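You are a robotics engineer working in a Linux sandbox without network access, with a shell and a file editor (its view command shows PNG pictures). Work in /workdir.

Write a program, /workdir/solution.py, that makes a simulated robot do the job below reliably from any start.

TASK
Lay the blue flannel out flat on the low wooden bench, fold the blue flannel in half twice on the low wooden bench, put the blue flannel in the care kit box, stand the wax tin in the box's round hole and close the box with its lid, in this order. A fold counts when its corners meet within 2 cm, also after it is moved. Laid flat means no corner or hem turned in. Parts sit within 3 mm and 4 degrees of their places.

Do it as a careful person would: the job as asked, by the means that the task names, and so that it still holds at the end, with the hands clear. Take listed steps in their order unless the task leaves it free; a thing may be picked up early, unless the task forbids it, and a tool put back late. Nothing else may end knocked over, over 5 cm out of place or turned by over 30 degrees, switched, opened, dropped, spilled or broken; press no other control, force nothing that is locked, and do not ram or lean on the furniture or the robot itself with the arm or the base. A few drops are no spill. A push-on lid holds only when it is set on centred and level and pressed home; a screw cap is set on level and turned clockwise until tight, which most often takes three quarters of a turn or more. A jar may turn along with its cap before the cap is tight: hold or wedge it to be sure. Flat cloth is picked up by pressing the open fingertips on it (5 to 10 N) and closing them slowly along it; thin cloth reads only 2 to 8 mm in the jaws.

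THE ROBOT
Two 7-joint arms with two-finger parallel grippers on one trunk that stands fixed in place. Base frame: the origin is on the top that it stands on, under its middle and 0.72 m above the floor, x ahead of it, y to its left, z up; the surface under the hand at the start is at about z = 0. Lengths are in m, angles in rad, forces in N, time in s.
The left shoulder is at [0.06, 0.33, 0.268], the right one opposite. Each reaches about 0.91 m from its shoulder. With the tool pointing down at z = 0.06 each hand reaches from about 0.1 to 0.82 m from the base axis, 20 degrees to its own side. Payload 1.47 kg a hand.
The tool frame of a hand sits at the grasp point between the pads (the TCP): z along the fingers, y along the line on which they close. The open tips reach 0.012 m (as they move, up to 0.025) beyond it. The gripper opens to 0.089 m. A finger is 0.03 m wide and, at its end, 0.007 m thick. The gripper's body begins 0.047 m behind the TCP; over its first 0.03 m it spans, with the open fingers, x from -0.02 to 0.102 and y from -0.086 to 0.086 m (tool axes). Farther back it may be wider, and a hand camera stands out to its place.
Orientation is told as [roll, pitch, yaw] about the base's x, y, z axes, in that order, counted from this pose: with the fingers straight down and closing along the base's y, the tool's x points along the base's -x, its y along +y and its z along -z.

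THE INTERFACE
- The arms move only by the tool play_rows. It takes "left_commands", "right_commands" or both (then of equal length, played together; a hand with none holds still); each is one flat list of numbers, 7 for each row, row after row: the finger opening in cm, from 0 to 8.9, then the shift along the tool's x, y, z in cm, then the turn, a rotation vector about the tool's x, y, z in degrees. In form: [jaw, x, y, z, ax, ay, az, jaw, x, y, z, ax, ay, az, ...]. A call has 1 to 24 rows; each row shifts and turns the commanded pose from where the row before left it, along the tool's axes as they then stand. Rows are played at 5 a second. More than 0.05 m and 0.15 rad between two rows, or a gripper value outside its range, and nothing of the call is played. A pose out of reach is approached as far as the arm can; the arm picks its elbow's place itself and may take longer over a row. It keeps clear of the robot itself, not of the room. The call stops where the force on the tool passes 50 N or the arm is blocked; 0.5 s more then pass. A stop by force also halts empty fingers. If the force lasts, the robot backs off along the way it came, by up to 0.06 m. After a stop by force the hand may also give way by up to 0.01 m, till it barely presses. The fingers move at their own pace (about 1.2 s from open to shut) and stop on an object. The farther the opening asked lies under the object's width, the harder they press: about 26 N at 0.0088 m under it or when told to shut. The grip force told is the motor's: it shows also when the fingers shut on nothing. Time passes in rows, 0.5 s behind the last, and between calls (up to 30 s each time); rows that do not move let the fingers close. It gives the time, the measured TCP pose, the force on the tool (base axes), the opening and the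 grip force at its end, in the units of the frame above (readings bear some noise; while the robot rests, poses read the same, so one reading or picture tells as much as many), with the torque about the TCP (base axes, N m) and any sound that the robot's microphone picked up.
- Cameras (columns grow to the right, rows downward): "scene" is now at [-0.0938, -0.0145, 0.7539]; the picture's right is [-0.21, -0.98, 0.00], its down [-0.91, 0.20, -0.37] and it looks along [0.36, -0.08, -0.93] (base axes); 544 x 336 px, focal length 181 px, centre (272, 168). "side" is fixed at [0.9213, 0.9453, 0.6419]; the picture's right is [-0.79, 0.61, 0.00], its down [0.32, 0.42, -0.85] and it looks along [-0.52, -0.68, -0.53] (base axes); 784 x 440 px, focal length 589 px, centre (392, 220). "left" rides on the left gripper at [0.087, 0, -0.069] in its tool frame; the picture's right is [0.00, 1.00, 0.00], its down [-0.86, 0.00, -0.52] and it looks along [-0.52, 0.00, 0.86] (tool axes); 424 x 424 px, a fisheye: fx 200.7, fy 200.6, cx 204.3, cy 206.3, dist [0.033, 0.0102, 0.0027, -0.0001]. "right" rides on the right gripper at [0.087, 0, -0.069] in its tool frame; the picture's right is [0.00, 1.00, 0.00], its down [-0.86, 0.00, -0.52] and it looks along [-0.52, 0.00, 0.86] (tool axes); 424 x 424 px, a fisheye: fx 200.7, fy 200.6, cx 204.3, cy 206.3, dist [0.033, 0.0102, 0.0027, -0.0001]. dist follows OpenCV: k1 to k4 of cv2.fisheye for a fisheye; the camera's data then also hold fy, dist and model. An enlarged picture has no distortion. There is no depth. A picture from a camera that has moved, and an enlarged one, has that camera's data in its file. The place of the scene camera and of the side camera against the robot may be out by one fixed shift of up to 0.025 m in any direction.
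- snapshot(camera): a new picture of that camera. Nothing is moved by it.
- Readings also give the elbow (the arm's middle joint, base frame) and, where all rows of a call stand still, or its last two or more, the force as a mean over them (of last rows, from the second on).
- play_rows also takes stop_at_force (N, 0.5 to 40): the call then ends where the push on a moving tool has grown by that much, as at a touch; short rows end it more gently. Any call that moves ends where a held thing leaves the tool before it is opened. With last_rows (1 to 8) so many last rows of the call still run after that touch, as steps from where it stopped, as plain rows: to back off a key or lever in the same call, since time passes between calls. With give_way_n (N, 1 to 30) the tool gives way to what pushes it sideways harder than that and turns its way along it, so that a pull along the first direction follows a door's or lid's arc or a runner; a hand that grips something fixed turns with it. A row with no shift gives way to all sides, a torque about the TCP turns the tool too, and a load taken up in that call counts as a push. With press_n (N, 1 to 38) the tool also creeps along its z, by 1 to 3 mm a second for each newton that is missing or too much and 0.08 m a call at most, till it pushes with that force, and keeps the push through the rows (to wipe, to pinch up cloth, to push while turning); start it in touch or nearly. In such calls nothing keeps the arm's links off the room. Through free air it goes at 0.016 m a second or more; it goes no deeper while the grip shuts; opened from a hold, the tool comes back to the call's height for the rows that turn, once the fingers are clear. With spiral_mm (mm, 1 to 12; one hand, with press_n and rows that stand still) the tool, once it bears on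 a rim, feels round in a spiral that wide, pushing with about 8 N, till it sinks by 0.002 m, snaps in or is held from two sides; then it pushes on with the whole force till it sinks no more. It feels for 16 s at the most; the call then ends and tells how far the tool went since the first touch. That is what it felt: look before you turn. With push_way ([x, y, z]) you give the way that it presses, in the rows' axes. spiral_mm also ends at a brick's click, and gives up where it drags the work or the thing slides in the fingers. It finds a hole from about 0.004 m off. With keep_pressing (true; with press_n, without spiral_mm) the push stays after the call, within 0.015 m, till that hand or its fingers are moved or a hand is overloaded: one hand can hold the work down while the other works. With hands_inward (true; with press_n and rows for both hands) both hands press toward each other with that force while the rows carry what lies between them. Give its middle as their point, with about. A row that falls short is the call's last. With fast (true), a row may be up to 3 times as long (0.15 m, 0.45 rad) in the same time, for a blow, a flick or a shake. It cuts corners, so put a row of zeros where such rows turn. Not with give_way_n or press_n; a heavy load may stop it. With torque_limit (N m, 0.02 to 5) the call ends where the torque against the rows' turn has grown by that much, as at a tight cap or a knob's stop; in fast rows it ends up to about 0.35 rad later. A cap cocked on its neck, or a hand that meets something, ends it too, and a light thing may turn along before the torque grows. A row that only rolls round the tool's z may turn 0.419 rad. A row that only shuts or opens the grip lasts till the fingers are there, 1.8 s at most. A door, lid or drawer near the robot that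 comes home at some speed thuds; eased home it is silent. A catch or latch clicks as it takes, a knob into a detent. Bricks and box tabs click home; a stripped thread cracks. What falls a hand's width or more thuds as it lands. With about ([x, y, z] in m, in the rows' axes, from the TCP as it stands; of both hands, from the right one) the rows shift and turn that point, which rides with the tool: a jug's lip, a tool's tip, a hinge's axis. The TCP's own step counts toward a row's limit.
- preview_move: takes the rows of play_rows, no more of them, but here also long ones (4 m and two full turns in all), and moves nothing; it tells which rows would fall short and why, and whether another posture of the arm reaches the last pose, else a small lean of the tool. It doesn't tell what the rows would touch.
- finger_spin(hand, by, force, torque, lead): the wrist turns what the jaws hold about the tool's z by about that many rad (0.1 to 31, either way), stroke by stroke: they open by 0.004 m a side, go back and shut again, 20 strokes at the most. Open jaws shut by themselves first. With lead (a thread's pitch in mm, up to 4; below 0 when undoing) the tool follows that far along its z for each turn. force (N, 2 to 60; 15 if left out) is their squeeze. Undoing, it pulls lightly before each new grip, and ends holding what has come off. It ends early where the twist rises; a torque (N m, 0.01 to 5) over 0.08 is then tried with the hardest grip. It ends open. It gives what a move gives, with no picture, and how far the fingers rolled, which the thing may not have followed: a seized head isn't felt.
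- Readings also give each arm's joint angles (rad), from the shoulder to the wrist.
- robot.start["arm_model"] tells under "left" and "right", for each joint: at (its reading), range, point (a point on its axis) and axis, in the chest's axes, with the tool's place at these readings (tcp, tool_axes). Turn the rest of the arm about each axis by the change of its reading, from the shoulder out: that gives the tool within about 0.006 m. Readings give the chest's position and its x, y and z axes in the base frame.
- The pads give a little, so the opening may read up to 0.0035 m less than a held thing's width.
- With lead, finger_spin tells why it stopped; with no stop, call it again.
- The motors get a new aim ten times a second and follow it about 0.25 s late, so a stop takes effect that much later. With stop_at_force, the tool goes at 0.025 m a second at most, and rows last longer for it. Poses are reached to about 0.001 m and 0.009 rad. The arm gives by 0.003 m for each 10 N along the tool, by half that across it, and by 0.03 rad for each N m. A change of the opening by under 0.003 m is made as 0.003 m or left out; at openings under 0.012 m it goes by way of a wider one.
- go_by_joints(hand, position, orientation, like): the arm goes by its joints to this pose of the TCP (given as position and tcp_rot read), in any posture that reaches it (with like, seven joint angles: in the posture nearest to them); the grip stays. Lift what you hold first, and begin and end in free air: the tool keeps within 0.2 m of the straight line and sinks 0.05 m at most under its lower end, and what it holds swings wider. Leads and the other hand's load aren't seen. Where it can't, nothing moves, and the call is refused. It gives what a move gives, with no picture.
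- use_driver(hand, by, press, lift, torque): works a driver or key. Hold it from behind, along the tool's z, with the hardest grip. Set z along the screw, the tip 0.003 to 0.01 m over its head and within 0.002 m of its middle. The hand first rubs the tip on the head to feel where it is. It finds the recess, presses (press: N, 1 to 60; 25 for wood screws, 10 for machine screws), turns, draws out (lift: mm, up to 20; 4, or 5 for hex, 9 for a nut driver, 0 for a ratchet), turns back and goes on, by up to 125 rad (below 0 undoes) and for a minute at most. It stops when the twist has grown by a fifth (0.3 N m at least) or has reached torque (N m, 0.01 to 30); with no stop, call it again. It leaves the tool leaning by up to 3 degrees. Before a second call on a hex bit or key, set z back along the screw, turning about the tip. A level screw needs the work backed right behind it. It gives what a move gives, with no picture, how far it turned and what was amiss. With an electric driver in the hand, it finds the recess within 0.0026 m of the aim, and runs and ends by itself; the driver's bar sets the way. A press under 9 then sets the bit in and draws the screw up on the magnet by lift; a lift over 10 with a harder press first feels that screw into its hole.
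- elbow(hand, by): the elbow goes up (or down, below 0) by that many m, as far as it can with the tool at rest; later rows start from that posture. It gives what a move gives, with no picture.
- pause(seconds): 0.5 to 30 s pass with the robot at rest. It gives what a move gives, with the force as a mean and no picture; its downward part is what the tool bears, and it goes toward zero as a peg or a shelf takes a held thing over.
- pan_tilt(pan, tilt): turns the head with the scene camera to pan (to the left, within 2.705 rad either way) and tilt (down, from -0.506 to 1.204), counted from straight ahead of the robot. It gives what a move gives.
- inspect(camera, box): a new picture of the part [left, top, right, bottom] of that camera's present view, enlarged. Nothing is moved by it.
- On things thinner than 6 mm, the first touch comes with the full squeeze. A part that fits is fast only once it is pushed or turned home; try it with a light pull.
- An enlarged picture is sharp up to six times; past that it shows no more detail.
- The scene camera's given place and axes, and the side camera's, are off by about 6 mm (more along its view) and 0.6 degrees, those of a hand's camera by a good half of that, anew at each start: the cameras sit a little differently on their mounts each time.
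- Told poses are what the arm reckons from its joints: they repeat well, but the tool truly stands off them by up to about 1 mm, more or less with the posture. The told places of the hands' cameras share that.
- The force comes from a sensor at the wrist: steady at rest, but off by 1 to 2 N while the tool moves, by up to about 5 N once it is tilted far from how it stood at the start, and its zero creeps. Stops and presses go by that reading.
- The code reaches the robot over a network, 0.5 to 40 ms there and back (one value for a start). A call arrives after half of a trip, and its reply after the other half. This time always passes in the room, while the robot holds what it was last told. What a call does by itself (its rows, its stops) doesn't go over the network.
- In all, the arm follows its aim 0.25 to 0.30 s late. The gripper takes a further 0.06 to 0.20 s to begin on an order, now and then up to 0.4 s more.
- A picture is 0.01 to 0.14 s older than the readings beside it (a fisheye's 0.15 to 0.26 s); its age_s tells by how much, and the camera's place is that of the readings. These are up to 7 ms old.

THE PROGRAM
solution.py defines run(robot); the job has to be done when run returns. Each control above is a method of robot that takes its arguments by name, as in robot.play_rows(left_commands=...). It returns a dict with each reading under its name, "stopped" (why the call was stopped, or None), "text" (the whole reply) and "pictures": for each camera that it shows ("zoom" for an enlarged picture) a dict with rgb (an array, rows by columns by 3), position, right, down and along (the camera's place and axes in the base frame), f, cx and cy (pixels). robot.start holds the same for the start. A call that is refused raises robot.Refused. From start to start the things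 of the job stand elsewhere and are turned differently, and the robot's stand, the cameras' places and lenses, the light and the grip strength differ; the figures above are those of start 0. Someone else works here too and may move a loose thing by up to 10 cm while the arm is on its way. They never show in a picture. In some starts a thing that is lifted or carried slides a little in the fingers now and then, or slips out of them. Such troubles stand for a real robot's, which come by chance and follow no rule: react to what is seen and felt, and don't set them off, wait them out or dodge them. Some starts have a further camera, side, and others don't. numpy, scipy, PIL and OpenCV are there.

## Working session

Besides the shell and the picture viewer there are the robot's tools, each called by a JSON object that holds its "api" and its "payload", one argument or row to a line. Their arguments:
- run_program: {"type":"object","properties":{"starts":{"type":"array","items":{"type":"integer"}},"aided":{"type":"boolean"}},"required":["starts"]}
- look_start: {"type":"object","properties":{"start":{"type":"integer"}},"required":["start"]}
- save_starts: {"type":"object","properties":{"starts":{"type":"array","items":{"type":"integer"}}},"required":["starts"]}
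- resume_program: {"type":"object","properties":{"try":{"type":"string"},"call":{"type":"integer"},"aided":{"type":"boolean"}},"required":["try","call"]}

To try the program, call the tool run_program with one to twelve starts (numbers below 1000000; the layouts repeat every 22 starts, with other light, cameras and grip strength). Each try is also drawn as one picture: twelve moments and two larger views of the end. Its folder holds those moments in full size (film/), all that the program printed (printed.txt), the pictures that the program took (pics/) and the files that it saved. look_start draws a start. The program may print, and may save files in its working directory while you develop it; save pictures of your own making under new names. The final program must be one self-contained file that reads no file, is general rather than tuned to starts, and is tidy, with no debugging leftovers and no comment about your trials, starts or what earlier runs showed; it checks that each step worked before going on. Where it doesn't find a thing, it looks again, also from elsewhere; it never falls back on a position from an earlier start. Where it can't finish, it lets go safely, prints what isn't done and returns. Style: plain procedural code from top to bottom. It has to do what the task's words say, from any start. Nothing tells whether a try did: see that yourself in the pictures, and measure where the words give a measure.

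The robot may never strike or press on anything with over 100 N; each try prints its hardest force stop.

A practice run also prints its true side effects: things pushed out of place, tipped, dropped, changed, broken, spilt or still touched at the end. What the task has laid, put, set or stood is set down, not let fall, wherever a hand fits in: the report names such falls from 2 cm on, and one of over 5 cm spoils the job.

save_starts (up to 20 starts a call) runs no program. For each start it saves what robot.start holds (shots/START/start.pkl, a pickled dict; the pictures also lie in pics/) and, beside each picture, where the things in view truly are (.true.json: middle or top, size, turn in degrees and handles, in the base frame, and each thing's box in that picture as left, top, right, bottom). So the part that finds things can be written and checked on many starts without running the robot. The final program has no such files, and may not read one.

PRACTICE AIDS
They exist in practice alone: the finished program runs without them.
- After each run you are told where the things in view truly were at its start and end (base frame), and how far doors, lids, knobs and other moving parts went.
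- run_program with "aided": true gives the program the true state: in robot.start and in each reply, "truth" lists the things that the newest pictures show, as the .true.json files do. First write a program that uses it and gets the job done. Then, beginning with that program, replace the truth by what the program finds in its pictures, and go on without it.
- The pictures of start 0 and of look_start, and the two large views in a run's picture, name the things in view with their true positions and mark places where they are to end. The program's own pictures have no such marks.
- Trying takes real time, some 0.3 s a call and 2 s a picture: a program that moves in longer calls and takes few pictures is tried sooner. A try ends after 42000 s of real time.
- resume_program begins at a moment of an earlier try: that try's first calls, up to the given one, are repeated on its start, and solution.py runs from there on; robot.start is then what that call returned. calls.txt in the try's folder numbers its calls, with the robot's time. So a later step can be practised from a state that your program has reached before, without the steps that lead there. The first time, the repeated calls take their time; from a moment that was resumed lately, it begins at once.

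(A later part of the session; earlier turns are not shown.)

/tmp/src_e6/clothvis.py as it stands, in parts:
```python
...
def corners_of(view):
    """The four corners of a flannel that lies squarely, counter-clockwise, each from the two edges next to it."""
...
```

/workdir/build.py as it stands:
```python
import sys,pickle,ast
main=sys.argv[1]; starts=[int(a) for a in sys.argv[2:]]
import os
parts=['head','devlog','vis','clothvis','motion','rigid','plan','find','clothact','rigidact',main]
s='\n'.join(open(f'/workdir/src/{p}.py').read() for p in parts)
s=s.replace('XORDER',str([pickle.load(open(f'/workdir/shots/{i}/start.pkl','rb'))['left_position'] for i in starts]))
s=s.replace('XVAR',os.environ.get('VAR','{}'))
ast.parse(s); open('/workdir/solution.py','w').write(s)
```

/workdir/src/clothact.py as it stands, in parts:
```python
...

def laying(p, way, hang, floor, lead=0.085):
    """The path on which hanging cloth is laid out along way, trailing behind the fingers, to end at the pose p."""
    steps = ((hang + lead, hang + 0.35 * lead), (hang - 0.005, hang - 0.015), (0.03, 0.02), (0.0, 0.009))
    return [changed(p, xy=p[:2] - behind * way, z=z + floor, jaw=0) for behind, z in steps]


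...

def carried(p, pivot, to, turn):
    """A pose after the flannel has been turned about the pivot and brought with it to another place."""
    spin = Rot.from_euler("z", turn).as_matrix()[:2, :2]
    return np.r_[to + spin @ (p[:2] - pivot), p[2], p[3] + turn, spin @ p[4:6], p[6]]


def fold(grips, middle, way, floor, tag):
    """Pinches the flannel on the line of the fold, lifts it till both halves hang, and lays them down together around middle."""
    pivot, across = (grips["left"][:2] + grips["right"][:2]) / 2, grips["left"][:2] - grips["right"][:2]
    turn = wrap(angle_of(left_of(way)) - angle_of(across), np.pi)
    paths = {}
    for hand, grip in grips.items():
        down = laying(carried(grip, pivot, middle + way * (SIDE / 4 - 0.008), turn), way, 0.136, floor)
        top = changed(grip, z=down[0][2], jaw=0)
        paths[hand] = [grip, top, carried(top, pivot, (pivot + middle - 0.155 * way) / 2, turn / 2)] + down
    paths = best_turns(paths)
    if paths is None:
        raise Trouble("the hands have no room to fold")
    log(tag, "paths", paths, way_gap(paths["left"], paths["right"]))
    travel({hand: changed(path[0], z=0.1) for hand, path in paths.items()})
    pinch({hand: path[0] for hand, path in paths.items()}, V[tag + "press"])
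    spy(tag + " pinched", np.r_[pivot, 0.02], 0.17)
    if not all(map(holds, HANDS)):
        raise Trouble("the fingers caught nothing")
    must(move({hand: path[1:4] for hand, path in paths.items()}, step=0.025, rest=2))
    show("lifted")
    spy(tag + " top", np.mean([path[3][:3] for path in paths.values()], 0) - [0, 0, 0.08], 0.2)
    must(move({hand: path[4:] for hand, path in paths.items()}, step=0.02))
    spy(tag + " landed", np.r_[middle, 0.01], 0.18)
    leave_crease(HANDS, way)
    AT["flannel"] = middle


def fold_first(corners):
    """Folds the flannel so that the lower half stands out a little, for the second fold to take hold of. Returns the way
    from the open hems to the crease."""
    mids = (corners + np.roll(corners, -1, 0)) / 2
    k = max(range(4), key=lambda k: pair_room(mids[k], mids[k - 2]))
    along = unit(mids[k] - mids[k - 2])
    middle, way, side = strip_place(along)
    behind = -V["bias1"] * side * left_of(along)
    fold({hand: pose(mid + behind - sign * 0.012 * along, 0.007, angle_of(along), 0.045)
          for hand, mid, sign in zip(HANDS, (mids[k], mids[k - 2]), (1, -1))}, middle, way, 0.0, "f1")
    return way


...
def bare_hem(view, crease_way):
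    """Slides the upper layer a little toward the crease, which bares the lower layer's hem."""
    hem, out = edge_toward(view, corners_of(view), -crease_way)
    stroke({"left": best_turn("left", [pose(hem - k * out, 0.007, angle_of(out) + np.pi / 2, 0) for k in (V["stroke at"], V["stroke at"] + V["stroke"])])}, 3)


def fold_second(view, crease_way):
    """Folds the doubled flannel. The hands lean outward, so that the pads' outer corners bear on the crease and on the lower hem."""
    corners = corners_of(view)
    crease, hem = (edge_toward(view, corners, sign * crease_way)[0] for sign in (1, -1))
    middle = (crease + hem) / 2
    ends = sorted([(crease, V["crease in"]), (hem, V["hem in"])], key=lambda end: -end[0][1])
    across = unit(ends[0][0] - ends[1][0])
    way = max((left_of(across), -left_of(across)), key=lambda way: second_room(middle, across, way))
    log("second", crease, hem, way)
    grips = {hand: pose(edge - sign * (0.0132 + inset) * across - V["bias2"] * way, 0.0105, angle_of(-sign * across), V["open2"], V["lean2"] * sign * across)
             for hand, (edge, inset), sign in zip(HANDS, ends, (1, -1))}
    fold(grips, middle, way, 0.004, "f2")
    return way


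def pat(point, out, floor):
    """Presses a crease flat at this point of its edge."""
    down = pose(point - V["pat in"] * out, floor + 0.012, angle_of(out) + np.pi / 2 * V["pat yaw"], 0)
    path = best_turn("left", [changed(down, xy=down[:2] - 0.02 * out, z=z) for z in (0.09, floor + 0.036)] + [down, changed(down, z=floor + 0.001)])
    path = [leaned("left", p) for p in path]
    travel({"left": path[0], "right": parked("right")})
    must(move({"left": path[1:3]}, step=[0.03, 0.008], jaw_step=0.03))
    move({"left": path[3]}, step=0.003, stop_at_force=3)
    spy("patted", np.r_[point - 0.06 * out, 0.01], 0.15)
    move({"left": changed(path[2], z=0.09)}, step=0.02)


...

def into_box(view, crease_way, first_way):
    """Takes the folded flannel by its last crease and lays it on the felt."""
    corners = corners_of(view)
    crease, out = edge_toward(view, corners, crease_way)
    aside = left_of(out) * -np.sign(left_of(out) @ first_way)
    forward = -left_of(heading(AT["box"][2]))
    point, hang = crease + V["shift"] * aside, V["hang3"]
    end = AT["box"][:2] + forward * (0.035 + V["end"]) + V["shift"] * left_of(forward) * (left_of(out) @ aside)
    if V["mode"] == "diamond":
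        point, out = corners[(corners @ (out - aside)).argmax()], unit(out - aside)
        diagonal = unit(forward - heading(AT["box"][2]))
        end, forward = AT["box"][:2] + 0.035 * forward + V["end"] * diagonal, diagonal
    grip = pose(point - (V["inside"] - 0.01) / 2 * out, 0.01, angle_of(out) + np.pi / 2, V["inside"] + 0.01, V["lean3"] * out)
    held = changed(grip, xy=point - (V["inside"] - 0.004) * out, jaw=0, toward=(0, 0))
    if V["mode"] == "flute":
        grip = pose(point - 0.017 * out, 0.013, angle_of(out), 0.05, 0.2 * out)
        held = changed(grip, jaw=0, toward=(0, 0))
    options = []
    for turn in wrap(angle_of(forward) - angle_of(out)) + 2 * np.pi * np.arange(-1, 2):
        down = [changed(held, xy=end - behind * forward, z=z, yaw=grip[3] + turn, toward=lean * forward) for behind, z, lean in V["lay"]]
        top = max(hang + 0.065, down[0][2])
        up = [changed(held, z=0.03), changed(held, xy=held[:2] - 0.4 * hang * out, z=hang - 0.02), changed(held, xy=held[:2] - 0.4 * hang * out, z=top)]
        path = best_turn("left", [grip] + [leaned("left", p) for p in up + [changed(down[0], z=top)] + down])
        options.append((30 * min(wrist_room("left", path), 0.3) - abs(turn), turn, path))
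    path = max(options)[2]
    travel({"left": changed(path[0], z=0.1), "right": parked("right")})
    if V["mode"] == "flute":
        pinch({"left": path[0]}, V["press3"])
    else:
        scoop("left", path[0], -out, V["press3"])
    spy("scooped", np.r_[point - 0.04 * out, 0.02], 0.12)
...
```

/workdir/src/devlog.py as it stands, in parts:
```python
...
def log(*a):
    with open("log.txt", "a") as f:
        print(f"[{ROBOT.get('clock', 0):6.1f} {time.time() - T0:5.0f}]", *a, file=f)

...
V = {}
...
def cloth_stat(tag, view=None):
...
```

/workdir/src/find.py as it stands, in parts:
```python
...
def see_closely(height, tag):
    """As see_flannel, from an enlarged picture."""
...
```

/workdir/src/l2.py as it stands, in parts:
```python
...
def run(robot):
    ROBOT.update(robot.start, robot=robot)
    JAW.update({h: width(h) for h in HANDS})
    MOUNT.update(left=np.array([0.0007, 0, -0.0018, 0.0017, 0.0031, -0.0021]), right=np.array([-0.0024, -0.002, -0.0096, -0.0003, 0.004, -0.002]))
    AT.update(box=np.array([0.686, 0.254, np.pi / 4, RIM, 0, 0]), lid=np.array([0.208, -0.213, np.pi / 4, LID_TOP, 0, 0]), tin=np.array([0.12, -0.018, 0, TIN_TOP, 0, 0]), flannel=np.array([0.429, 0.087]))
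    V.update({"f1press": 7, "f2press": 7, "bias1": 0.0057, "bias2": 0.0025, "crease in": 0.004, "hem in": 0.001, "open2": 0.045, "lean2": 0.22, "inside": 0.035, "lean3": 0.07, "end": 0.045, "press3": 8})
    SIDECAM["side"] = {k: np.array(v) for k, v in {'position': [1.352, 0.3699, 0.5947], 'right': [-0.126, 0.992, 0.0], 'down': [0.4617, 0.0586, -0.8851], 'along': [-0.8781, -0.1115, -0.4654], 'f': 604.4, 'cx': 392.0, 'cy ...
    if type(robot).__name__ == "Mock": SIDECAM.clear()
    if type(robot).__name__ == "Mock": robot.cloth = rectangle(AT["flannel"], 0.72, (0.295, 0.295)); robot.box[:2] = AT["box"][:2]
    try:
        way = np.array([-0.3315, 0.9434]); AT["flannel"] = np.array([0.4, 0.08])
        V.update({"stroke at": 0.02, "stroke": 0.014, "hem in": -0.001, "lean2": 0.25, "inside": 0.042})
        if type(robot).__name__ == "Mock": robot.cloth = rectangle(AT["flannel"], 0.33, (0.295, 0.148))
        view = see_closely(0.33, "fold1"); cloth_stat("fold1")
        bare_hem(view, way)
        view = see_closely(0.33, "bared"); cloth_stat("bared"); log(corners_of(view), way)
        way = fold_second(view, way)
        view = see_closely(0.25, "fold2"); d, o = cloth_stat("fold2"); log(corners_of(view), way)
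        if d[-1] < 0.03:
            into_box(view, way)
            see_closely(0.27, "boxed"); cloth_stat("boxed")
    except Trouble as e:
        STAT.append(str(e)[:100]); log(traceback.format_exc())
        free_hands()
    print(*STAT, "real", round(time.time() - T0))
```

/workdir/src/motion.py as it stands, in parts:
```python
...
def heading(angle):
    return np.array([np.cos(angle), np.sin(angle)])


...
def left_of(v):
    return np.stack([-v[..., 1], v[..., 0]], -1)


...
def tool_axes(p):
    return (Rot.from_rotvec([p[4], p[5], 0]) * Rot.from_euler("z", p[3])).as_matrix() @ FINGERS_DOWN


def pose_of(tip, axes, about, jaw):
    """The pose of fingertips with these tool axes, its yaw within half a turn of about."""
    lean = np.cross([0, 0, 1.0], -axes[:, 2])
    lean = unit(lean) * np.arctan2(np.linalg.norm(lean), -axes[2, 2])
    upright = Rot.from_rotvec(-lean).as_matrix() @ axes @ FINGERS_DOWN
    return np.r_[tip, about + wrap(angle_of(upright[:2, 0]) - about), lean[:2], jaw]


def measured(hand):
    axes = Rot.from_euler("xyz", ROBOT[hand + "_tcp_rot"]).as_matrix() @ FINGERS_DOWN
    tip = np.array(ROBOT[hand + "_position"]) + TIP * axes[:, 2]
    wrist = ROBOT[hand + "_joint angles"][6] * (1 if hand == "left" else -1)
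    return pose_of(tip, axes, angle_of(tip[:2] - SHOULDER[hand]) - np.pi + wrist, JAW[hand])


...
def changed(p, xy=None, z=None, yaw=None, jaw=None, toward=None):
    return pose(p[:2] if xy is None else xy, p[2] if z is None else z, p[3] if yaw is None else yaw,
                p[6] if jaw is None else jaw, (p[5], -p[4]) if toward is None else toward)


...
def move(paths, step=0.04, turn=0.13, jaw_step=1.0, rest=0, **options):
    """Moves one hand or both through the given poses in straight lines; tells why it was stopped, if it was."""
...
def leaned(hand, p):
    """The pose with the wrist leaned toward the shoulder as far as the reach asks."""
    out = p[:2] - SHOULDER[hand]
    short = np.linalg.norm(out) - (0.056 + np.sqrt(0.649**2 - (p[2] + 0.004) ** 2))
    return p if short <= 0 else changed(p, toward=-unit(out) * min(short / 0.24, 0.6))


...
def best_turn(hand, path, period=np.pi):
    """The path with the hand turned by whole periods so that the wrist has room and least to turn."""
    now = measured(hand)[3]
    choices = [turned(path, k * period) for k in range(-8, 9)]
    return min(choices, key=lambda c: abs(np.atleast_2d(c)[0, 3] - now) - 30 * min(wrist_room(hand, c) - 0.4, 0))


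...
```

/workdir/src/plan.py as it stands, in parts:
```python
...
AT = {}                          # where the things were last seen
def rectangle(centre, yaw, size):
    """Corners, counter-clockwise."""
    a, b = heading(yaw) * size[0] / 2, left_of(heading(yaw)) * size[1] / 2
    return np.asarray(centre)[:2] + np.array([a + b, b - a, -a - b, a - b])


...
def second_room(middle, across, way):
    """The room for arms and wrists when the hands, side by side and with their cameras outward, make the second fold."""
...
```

View /tmp/a.png

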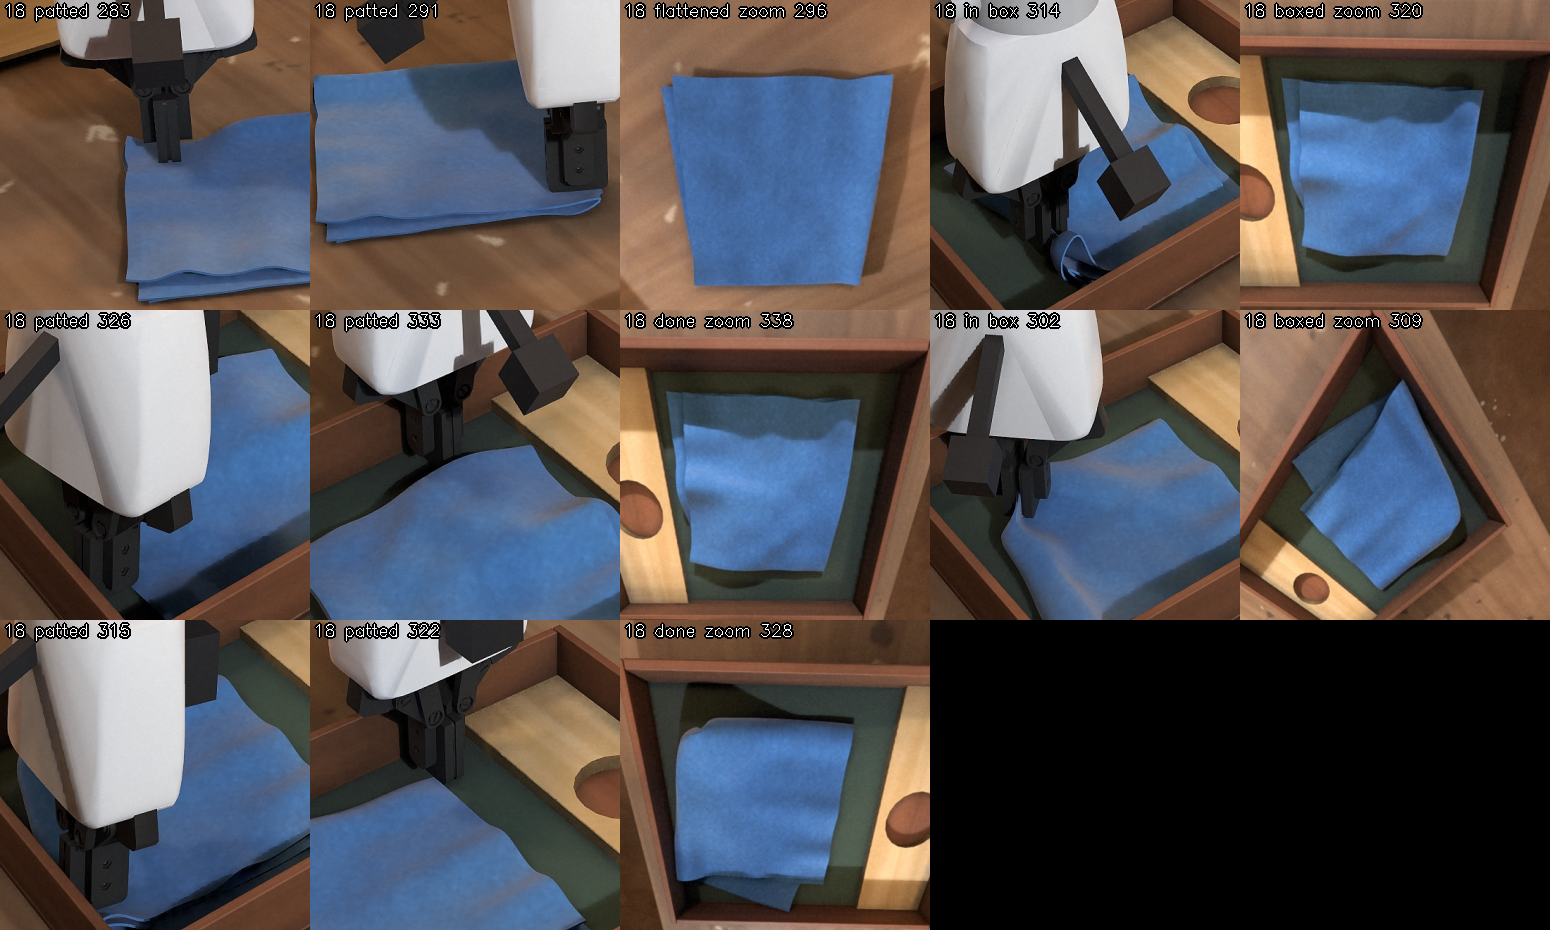

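```bash
cd /workdir && python3 - <<'E'
s=open('src/clothact.py').read()
i=s.index('def pat('); j=s.index('def into_box(')
s=s[:i]+s[j:]
i=s.index('def laying('); j=s.index('def carried(')
s=s[:i]+'''def tipped(p, way, angle):
    """The pose with the wrist tipped along way about the fingertips."""
    return pose_of(p[:3], Rot.from_rotvec(np.r_[left_of(way) * angle, 0]).as_matrix() @ tool_axes(p), p[3], p[6])


def laying(p, way, floor, lean):
    """The path on which the halves that hang from the fingers are laid out along way, to end at the pose p."""
    steps = ((0.205, 0.161, 0.0), (0.131, 0.121, 0.3), (0.03, 0.02, 1.0), (0.0, 0.009, 1.0))
    return [tipped(changed(p, xy=p[:2] - behind * way, z=z + floor, jaw=0), way, part * lean) for behind, z, part in steps]


def leave_crease(hands, way):
    """Opens the fingers backward and draws the hands away forward, so that the crease lies down."""
    paths = {}
    for hand in hands:
        p = changed(measured(hand), jaw=0.016)
        closing = tool_axes(p)[:, 1]
        p[:3] -= V["back"] * closing * np.sign(closing[:2] @ way)
        away = changed(p, xy=p[:2] + V["iron"] * way, z=p[2] + V["rise"])
        paths[hand] = [p, away, changed(away, z=0.1)]
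    move({hand: path[0] for hand, path in paths.items()}, rest=2)
    move({hand: path[1:] for hand, path in paths.items()}, step=[0.008, 0.03])


'''+s[j:]
s=s.replace("def fold(grips, middle, way, floor, tag):","def fold(grips, middle, way, floor, lean, tag):").replace("turn), way, 0.136, floor)","turn), way, floor, lean)")
s=s.replace('middle, way, 0.0, "f1")','middle, way, 0.0, V["tip1"], "f1")').replace('fold(grips, middle, way, 0.004, "f2")','fold(grips, middle - V["pull2"] * way, way, V["floor2"], V["tip2"], "f2")')
s=s.replace("    way = max((left_of(across), -left_of(across)), key=lambda way: second_room(middle, across, way))","    way = -left_of(across)")
s=s.replace('''    forward = -left_of(heading(AT["box"][2]))
    point, hang''','''    forward = -V["dir"] * left_of(heading(AT["box"][2]))
    point, hang''').replace('forward * (0.035 + V["end"]) + V["shift"]','forward * (0.035 * V["dir"] + V["end"]) + V["shift"]')
s=s.replace('''        path = best_turn("left", [grip] + [leaned("left", p) for p in up + [changed(down[0], z=top)] + down])''','''        path = best_turn("left", [grip] + [leaned("left", p) if V["dir"] > 0 else p for p in up + [changed(down[0], z=top)] + down])''')
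open('src/clothact.py','w').write(s)
s=open('src/l2.py').read()
i=s.index('        V.update({"stroke at"'); j=s.index('    except Trouble')
s=s[:i]+'''        V.update({"stroke at": 0.02, "stroke": 0, "hem in": -0.002, "lean2": 0.25, "inside": 0.042, "bias2": 0.0, "pull2": 0.04, "floor2": 0.003, "tip2": 0.7, "back": 0.004, "iron": 0.025, "rise": 0.006,
                  "mode": "scoop", "shift": 0.03, "hang3": 0.14, "end": 0.055, "dir": -1, "lay": ((0.19, 0.175, 0.6), (0.15, 0.15, 0.6), (0.04, 0.045, 0.5), (0, 0.015, 0.5))})
        V.update(XVAR)
        if type(robot).__name__ == "Mock": robot.cloth = rectangle(AT["flannel"], 0.33, (0.295, 0.148))
        view = see_closely(0.33, "fold1"); cloth_stat("fold1")
        if V["stroke"]:
            bare_hem(view, way)
            view = see_closely(0.33, "bared"); cloth_stat("bared"); log(corners_of(view), way)
        second = fold_second(view, way)
        view = see_closely(0.25, "fold2"); d, o = cloth_stat("fold2"); log(corners_of(view), way)
        if d[-1] < 0.03 or type(robot).__name__ == "Mock":
            V.update(iron=0.02, rise=0.025)
            into_box(view, second, way)
            see_closely(0.27, "boxed"); cloth_stat("boxed")
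'''+s[j:]
open('src/l2.py','w').write(s)
E
python3 build.py l2 && python3 mock.py 18; grep -A14 "f2 paths" /tmp/mock18/log.txt | cut -c1-150
```

```text
fold1[148 148 295 295 330 330] o0.99 z10
 l2.5/r2.5 fold2[148 148 150 150 211 211] o0.99 z10
 l2.5 boxed[150 150 150 150 212 212] o0.99 z10
 real 1
18 clock 48
[   3.7     0] f2 paths {'left': array([[ 0.3831,  0.1352,  0.0105, -1.2391, -0.2364, -0.0814,  0.045 ],
       [ 0.3831,  0.1352,  0.164 , -1.2391, -0.2364, -0.0814,  0.    ],
       [ 0.2904,  0.1049,  0.164 , -1.2391, -0.2364, -0.0814,  0.    ],
       [ 0.2127,  0.0797,  0.164 , -1.2391, -0.2364, -0.0814,  0.    ],
       [ 0.2826,  0.1038,  0.124 , -1.2126, -0.305 ,  0.1124,  0.    ],
       [ 0.3781,  0.1367,  0.023 , -1.1474, -0.4793,  0.5587,  0.    ],
       [ 0.4065,  0.1464,  0.012 , -1.1474, -0.4793,  0.5587,  0.    ]]), 'right': array([[ 0.4224,  0.0213,  0.0105, -4.3807,  0.2364,  0.0814,  0.04
       [ 0.4224,  0.0213,  0.164 , -4.3807,  0.2364,  0.0814,  0.    ],
       [ 0.3297, -0.0091,  0.164 , -4.3807,  0.2364,  0.0814,  0.    ],
       [ 0.2519, -0.0343,  0.164 , -4.3807,  0.2364,  0.0814,  0.    ],
       [ 0.3219, -0.0102,  0.124 , -4.4071,  0.1711,  0.2764,  0.    ],
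       [ 0.4174,  0.0227,  0.023 , -4.4723,  0.0336,  0.7354,  0.    ],
       [ 0.4457,  0.0325,  0.012 , -4.4723,  0.0336,  0.7354,  0.    ]])} 0.0665923179589211
[  11.0     0] pinched left [ 0.3831  0.1352  0.0105 -1.2391 -0.2364 -0.0814  0.    ] F [0.1, 0.1, 0.3] w 0.0025 25 q [np.float64(0.5425219317730827),
[  11.0     0] pinched right [ 0.4224  0.0213  0.0105 -4.3807  0.2364  0.0814  0.    ] F [0.1, 0.2, -0.1] w 0.0025 25 q [np.float64(0.7698765686228219
```

```bash
cd /workdir && ls && wc -l src/*.py
```

```text
build.py
cs.py
dev.py
geo.py
m.py
mock.py
ov.py
pics
raw.py
runs
shots
solution.py
src
start0
t_fold.py
tools_ov.py
v
    90 src/base.py
   343 src/clothact.py
   125 src/clothvis.py
    63 src/devlog.py
    45 src/e1.py
    30 src/e2.py
   108 src/e3.py
    20 src/e4.py
   155 src/e5.py
    92 src/e6.py
   100 src/find.py
    22 src/head.py
    28 src/l1.py
    36 src/l2.py
    34 src/l3.py
   281 src/motion.py
    97 src/plan.py
   194 src/rigid.py
   120 src/rigidact.py
   125 src/vis.py
  2108 total
```

```bash
cd /workdir && cat src/head.py src/devlog.py src/motion.py
```

```text
from itertools import combinations, product

import cv2
import numpy as np
from scipy.ndimage import gaussian_filter1d, map_coordinates, maximum_filter1d
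from scipy.optimize import least_squares
from scipy.spatial.transform import Rotation as Rot

HALF_PX = 0.5
HANDS = ("left", "right")
SHOULDER = {"left": np.array([0.06, 0.33]), "right": np.array([0.06, -0.33])}
FINGERS_DOWN = np.diag([-1.0, 1.0, -1.0])
TIP = 0.025                      # the shut fingertips lie this far beyond the TCP
OPEN = 0.089
SIDE = 0.295                     # of the square flannel

ROBOT = {}                       # the robot and its newest readings
JAW = {"left": OPEN, "right": OPEN}


class Trouble(Exception):
    """A step that could not be finished."""

import pickle, time, traceback
np.set_printoptions(precision=4, suppress=True, linewidth=200)
EVENTS = []
TAG = [""]
SIDECAM = {}
T0 = time.time()

def log(*a):
    with open("log.txt", "a") as f:
        print(f"[{ROBOT.get('clock', 0):6.1f} {time.time() - T0:5.0f}]", *a, file=f)

def note_picture(pic):
    EVENTS.append({"tag": TAG[0], "camera": pic["camera"], "position": pic["position"], "cx": pic["cx"], "clock": ROBOT["clock"], "truth": ROBOT.get("truth"),
                   "mount": {k: v.copy() for k, v in MOUNT.items()}, "pose": {h: measured(h) for h in HANDS}})
    pickle.dump(EVENTS, open("events.pkl", "wb"))

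def truth(name):
    for e in [ROBOT] + EVENTS[::-1] + [ROBOT["robot"].start]:
        for t in e.get("truth") or []:
            if t["name"] == name:
                return t

def show(tag, *hands):
    for h in hands or HANDS:
        log(tag, h, measured(h), "F", ROBOT[h + "_wrist_force"], "w", ROBOT[h + "_grip_width"], ROBOT[h + "_grasp_force"], "q", ROBOT[h + "_joint angles"])

def spy(tag, point, size=0.2):
    start = SIDECAM or ROBOT["robot"].start["pictures"]
    if "side" not in start:
        return
    TAG[0] = tag
    pic = start["side"]
    u, v = project(pic, point)
    r = size * pic["f"] / np.linalg.norm(point - pic["position"])
    box = np.clip([u - r, v - r * 0.56, u + r, v + r * 0.56], 0, [784, 440, 784, 440])
    if box[2] - box[0] > 20 and box[3] - box[1] > 10:
        picture("side", box)
    t = truth("blue flannel")
    log(tag, "true", t["own_corners"], t["top_z"], t["lies_open"])

STAT = []
V = {}

def check(name, place, share):
    t = truth({"box": "care kit box", "lid": "maple box lid", "tin": "red wax tin"}[name])
    if t:
        log("check", name, TAG[0], "share %.2f" % share, "err mm", ((place[:2] - t["centre"][:2]) * 1000).round(1), "deg", np.degrees(wrap(place[2] - np.radians(t["yaw"]), np.pi)).round(1) * (name != "tin"),
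            "z", place[3].round(4), place[4:], "true", t["centre"], t["tilt"])

def cloth_stat(tag, view=None):
    t = truth("blue flannel")
    if t:
        oc = np.array(t["own_corners"])
        d = np.sort(np.linalg.norm(oc[:, None] - oc[None], axis=-1)[np.triu_indices(4, 1)])
        log(tag, "true", t["own_corners"], t["lies_open"], t["top_z"])
        STAT.append("%s%s o%.2f z%.0f\n" % (tag, (d * 1000).round().astype(int), t["lies_open"], t["top_z"] * 1000))
        return d, t["lies_open"]

def note_call(name):
    if name not in ("snapshot", "inspect"):
        with open("moves.txt", "a") as f:
            print("%.1f" % ROBOT["clock"], name, *[x for h in HANDS for x in (h[0], measured(h)[:4].round(3), np.round(ROBOT[h + "_joint angles"], 2), ROBOT[h + "_grip_width"], ROBOT[h + "_grasp_force"])], file=f)

# ---------------------------------------------------------------- moving
# A pose is [x, y, z, yaw, lean x, lean y, opening]: the place of the shut fingertips, the unwrapped turn about the
# vertical, a lean as a level rotation vector, and the finger opening.

STILL = np.array([0.003, 0.003, 0.003, 0.02, 0.02, 0.02])


def call(name, **arguments):
    reply = getattr(ROBOT["robot"], name)(**arguments)
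    ROBOT.update(reply)
    note_call(name)
    return reply


def other(hand):
    return HANDS[hand == "left"]


def heading(angle):
    return np.array([np.cos(angle), np.sin(angle)])


def angle_of(v):
    return np.arctan2(v[..., 1], v[..., 0])


def wrap(angle, period=2 * np.pi):
    return (angle + period / 2) % period - period / 2


def left_of(v):
    return np.stack([-v[..., 1], v[..., 0]], -1)


def pose(xy, z, yaw, jaw, toward=(0.0, 0.0)):
    """toward: the level direction that the wrist leans to, as long as the lean in rad."""
    return np.array([xy[0], xy[1], z, yaw, -toward[1], toward[0], jaw], float)


def tool_axes(p):
    return (Rot.from_rotvec([p[4], p[5], 0]) * Rot.from_euler("z", p[3])).as_matrix() @ FINGERS_DOWN


def pose_of(tip, axes, about, jaw):
    """The pose of fingertips with these tool axes, its yaw within half a turn of about."""
    lean = np.cross([0, 0, 1.0], -axes[:, 2])
    lean = unit(lean) * np.arctan2(np.linalg.norm(lean), -axes[2, 2])
    upright = Rot.from_rotvec(-lean).as_matrix() @ axes @ FINGERS_DOWN
    return np.r_[tip, about + wrap(angle_of(upright[:2, 0]) - about), lean[:2], jaw]


def measured(hand):
    axes = Rot.from_euler("xyz", ROBOT[hand + "_tcp_rot"]).as_matrix() @ FINGERS_DOWN
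    tip = np.array(ROBOT[hand + "_position"]) + TIP * axes[:, 2]
    wrist = ROBOT[hand + "_joint angles"][6] * (1 if hand == "left" else -1)
    return pose_of(tip, axes, angle_of(tip[:2] - SHOULDER[hand]) - np.pi + wrist, JAW[hand])


def width(hand):
    return ROBOT[hand + "_grip_width"]


def changed(p, xy=None, z=None, yaw=None, jaw=None, toward=None):
    return pose(p[:2] if xy is None else xy, p[2] if z is None else z, p[3] if yaw is None else yaw,
                p[6] if jaw is None else jaw, (p[5], -p[4]) if toward is None else toward)


def play(tracks, **options):
    """Plays rows of poses, one list for each hand that moves."""
    rows = {}
    for hand, track in tracks.items():
        track = [measured(hand)] + list(track)
        axes = [tool_axes(p) for p in track]
        tcp = [p[:3] - TIP * a[:, 2] for p, a in zip(track, axes)]
        rows[hand] = [[np.clip(track[k + 1][6], 0, OPEN) * 100, *(axes[k].T @ (tcp[k + 1] - tcp[k]) * 100),
                       *Rot.from_matrix(axes[k].T @ axes[k + 1]).as_rotvec(degrees=True)] for k in range(len(track) - 1)]
    for first in range(0, len(rows[hand]), 24):
        part = {hand: np.round(r[first:first + 24], 4) for hand, r in rows.items()}
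        reply = call("play_rows", **{hand + "_commands": r.ravel().tolist() for hand, r in part.items()}, **options)
        JAW.update({hand: r[-1, 0] / 100 for hand, r in part.items()})
        if reply["stopped"]:
            log("stopped", reply["stopped"])
            return reply["stopped"]
    for hand, track in tracks.items():
        if np.linalg.norm((measured(hand) - track[-1])[:3]) > 0.012 and "press_n" not in options:
            log("fell short", hand, track[-1], reply["text"])
            return "the %s hand fell short" % hand
    return None


def move(paths, step=0.04, turn=0.13, jaw_step=1.0, rest=0, **options):
    """Moves one hand or both through the given poses in straight lines; tells why it was stopped, if it was."""
    paths = {hand: np.vstack([measured(hand), path]) for hand, path in paths.items()}
    tracks = {hand: [] for hand in paths}
    steps = np.broadcast_to(step, len(next(iter(paths.values()))) - 1)
    for k, length in enumerate(steps):
        count = 1
        for path in paths.values():
            d = path[k + 1] - path[k]
            count = max(count, np.linalg.norm(d[:3]) / length, np.linalg.norm(d[3:6]) / turn, abs(d[6]) / jaw_step)
        count = int(np.ceil(count - 1e-6))
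        for hand, path in paths.items():
            tracks[hand] += list(np.linspace(path[k], path[k + 1], count + 1)[1:])
    return play({hand: track + track[-1:] * rest for hand, track in tracks.items()}, **options)


def segment_gap(a, b, c, d):
    """Distance between the segments ab and cd; below zero where they cross."""
    def to_segment(p, s, t):
        along = np.clip(((p - s) * (t - s)).sum(-1) / (((t - s) ** 2).sum(-1) + 1e-12), 0, 1)
        return np.linalg.norm(p - s - along[..., None] * (t - s), axis=-1)
    gap = np.minimum(np.minimum(to_segment(a, c, d), to_segment(b, c, d)), np.minimum(to_segment(c, a, b), to_segment(d, a, b)))
    crossing = (cross(b - a, c - a) * cross(b - a, d - a) < 0) & (cross(d - c, a - c) * cross(d - c, b - c) < 0)
    return np.where(crossing, -gap, gap)


def reach_room(hand, xy):
    """How far inside its upright working range a hand is at this place."""
    out = np.linalg.norm(xy - SHOULDER[hand], axis=-1)
    return np.minimum(np.minimum(0.71 - out, out - 0.25), np.minimum(np.linalg.norm(xy - SHOULDER[other(hand)], axis=-1), np.linalg.norm(xy, axis=-1)) - 0.16)


def pair_room(left, right):
    apart = segment_gap(SHOULDER["left"], left, SHOULDER["right"], right) - 0.10
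    return np.minimum(np.minimum(reach_room("left", left), reach_room("right", right)), apart)


def hand_balls(hand, p):
    """Balls that enclose a hand and its forearm: centres and radii."""
    linkage = 0.025 + p[6] / 2
    local = np.array([[0, 0, -0.015, 0.02], [0, linkage, -0.06, 0.02], [0, -linkage, -0.06, 0.02], [0, 0.02, -0.1, 0.04],
                      [0, -0.02, -0.1, 0.04], [0, 0.02, -0.14, 0.04], [0, -0.02, -0.14, 0.04], [0, 0, -0.2, 0.047], [0, 0, -0.26, 0.05],
                      [0.094, 0, -0.11, 0.025], [0.06, 0, -0.135, 0.015], [-0.036, 0, -0.125, 0.023]])
    centres = p[:3] + local[:, :3] @ tool_axes(p).T
    back = np.r_[SHOULDER[hand], 0.55] - centres[8]
    forearm = centres[8] + np.outer([0.076, 0.15, 0.22, 0.29], unit(back))
    return np.vstack([centres, forearm]), np.r_[local[:, 3], [0.058] * 4]


def hands_gap(left, right):
    (a, ra), (b, rb) = hand_balls("left", left), hand_balls("right", right)
    return (np.linalg.norm(a[:, None] - b[None], axis=-1) - ra[:, None] - rb[None]).min()


def way_gap(left, right):
    """The least gap between the hands along two paths that are followed together."""
    return min(hands_gap(a, b) for k in range(len(left) - 1)
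               for a, b in zip(np.linspace(left[k], left[k + 1], 9), np.linspace(right[k], right[k + 1], 9)))


def wrist_room(hand, path):
    """How far the wrist stays from the ends of its turn along a path."""
    path = np.atleast_2d(path)
    return (3.05 - np.abs(path[:, 3] - angle_of(path[:, :2] - SHOULDER[hand]) + np.pi)).min()


def leaned(hand, p):
    """The pose with the wrist leaned toward the shoulder as far as the reach asks."""
    out = p[:2] - SHOULDER[hand]
    short = np.linalg.norm(out) - (0.056 + np.sqrt(0.649**2 - (p[2] + 0.004) ** 2))
    return p if short <= 0 else changed(p, toward=-unit(out) * min(short / 0.24, 0.6))


def turned(path, by):
    return np.asarray(path) + [0, 0, 0, by, 0, 0, 0]


def best_turn(hand, path, period=np.pi):
    """The path with the hand turned by whole periods so that the wrist has room and least to turn."""
    now = measured(hand)[3]
    choices = [turned(path, k * period) for k in range(-8, 9)]
    return min(choices, key=lambda c: abs(np.atleast_2d(c)[0, 3] - now) - 30 * min(wrist_room(hand, c) - 0.4, 0))


def best_turns(paths):
    """As best_turn for two hands, which also have to keep clear of each other; None where they can't."""
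    choices = {hand: [c for c in (turned(paths[hand], k * np.pi) for k in range(-5, 6)) if wrist_room(hand, c) > 0] for hand in HANDS}
    best, least = None, np.inf
    for left, right in product(choices["left"], choices["right"]):
        gap = way_gap(left, right)
        cost = -300 * min(gap - 0.025, 0) + sum(abs(c[0, 3] - measured(hand)[3]) - 20 * min(wrist_room(hand, c) - 0.4, 0)
                                                for hand, c in zip(HANDS, (left, right)))
        if gap > 0.004 and cost < least:
            best, least = {"left": left, "right": right}, cost
    return best


def within_turn(hand, xy, yaw):
    toward = angle_of(xy - SHOULDER[hand])
    return np.clip(yaw, toward - 5.6, toward - 0.65)


def parked(hand):
    xy, now = SHOULDER[hand] + 0.33 * heading(-0.6 if hand == "right" else 0.45), measured(hand)
    return pose(xy, 0.2, within_turn(hand, xy, now[3]), now[6])


def arc(hand, start, end):
    """About the poses that a hand passes when its joints turn evenly from one pose to the other."""
    path, out = np.linspace(start, end, 12), np.array([start[:2], end[:2]]) - SHOULDER[hand]
    path[:, :2] = SHOULDER[hand] + (np.linspace(*np.linalg.norm(out, axis=1), 12) * heading(np.linspace(*angle_of(out), 12))).T
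    return path


def go(hand, p):
    """Brings a hand to a pose by its joints, with the elbow above the line from the shoulder to the hand."""
    if (np.abs(p - measured(hand))[:6] < STILL).all() and abs(ROBOT[hand + "_joint angles"][2]) < 0.2:
        return
    axes, out, sign = tool_axes(p), angle_of(p[:2] - SHOULDER[hand]), -1 if hand == "left" else 1
    try:
        stopped = call("go_by_joints", hand=hand, position=(p[:3] - TIP * axes[:, 2]).tolist(),
                       orientation=Rot.from_matrix(axes @ FINGERS_DOWN).as_euler("xyz").tolist(),
                       like=[sign * out, 0.1, 0, 2.1, 0, 0.9, sign * (out - p[3] - np.pi)])["stopped"]
    except ROBOT["robot"].Refused as refusal:
        log("refused", hand, p, refusal)
        STAT.append("refused")
        stopped = move({hand: arc(hand, measured(hand), changed(p, jaw=JAW[hand]))[1:]})
    if stopped:
        raise Trouble("the %s hand was stopped on its way: %s" % (hand, stopped))


def route_gap(route):
    """The least gap between the hands when they go to these poses one after the other."""
    at, least = {hand: measured(hand) for hand in HANDS}, np.inf
    for hand, goal in route:
        for at[hand] in arc(hand, at[hand], goal)[1:]:
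            least = min(least, hands_gap(at["left"], at["right"]))
    return least


def travel(goals):
    """Brings hands to new poses, well above the bench and clear of each other."""
    legs, aside = list(goals.items()), [(hand, parked(hand)) for hand in goals]
    routes = [before + after for before in ([], aside[:1], aside[1:], aside, aside[::-1]) for after in (legs, legs[::-1])]
    now = {hand: measured(hand) for hand in HANDS}
    last = hands_gap(*({**now, **goals}[hand] for hand in HANDS))
    route = max(routes, key=lambda route: min(route_gap(route), 0.03, last - 0.002))
    if route_gap(route) < min(0.0, hands_gap(now["left"], now["right"]) - 0.002):
        raise Trouble("the hands would meet")
    for hand, goal in route:
        go(hand, goal)


def settle(hand, jaw):
    """Waits till the hand is still enough for a picture."""
    play({hand: [changed(measured(hand), jaw=jaw)]})


def picture(camera, box=None):
    reply = call("snapshot", camera=camera) if box is None else call("inspect", camera=camera, box=[int(v) for v in box])
    pic = dict(reply["pictures"][camera if box is None else "zoom"], camera=camera)
    note_picture(pic)
    return pic


def enlarged(pic, points):
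    """A new, enlarged picture of the part of a camera's present view that holds these points."""
    uv = project(pic, points)
    size = np.clip(np.ptp(uv, axis=0).max(), 72, 420)
    corner = np.clip((uv.min(0) + uv.max(0) - size) / 2, 0, 423 - size)
    return picture(pic["camera"], [*corner, *(corner.astype(int) + int(size))])


def look_pose(hand, xy, height, yaw, ahead=None, aside=0.0):
    """The pose that holds the hand's camera at this height with the place that far ahead of it and to its left, or as near
    to that as the robot's own body allows."""
    ahead = 0.13 * height if ahead is None else ahead
    xy = xy + (0.087 - ahead) * heading(yaw) - aside * left_of(heading(yaw))
    for post, least in ((np.zeros(2), 0.17), (SHOULDER[other(hand)], 0.23), (SHOULDER[hand], 0.25)):
        xy = post + unit(xy - post) * max(np.linalg.norm(xy - post), least)
    return leaned(hand, pose(xy, height - 0.094, within_turn(hand, xy, yaw), OPEN))


def look_down(xy, height, yaw=None, **offsets):
    """A picture from the left hand above a place, with the right hand out of the way."""
    xy = np.asarray(xy, float)[:2]
    yaw = within_turn("left", xy, measured("left")[3] if yaw is None else yaw)
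    travel({"right": parked("right"), "left": look_pose("left", xy, height, yaw, **offsets)})
    settle("left", OPEN)
    return picture("left")
```

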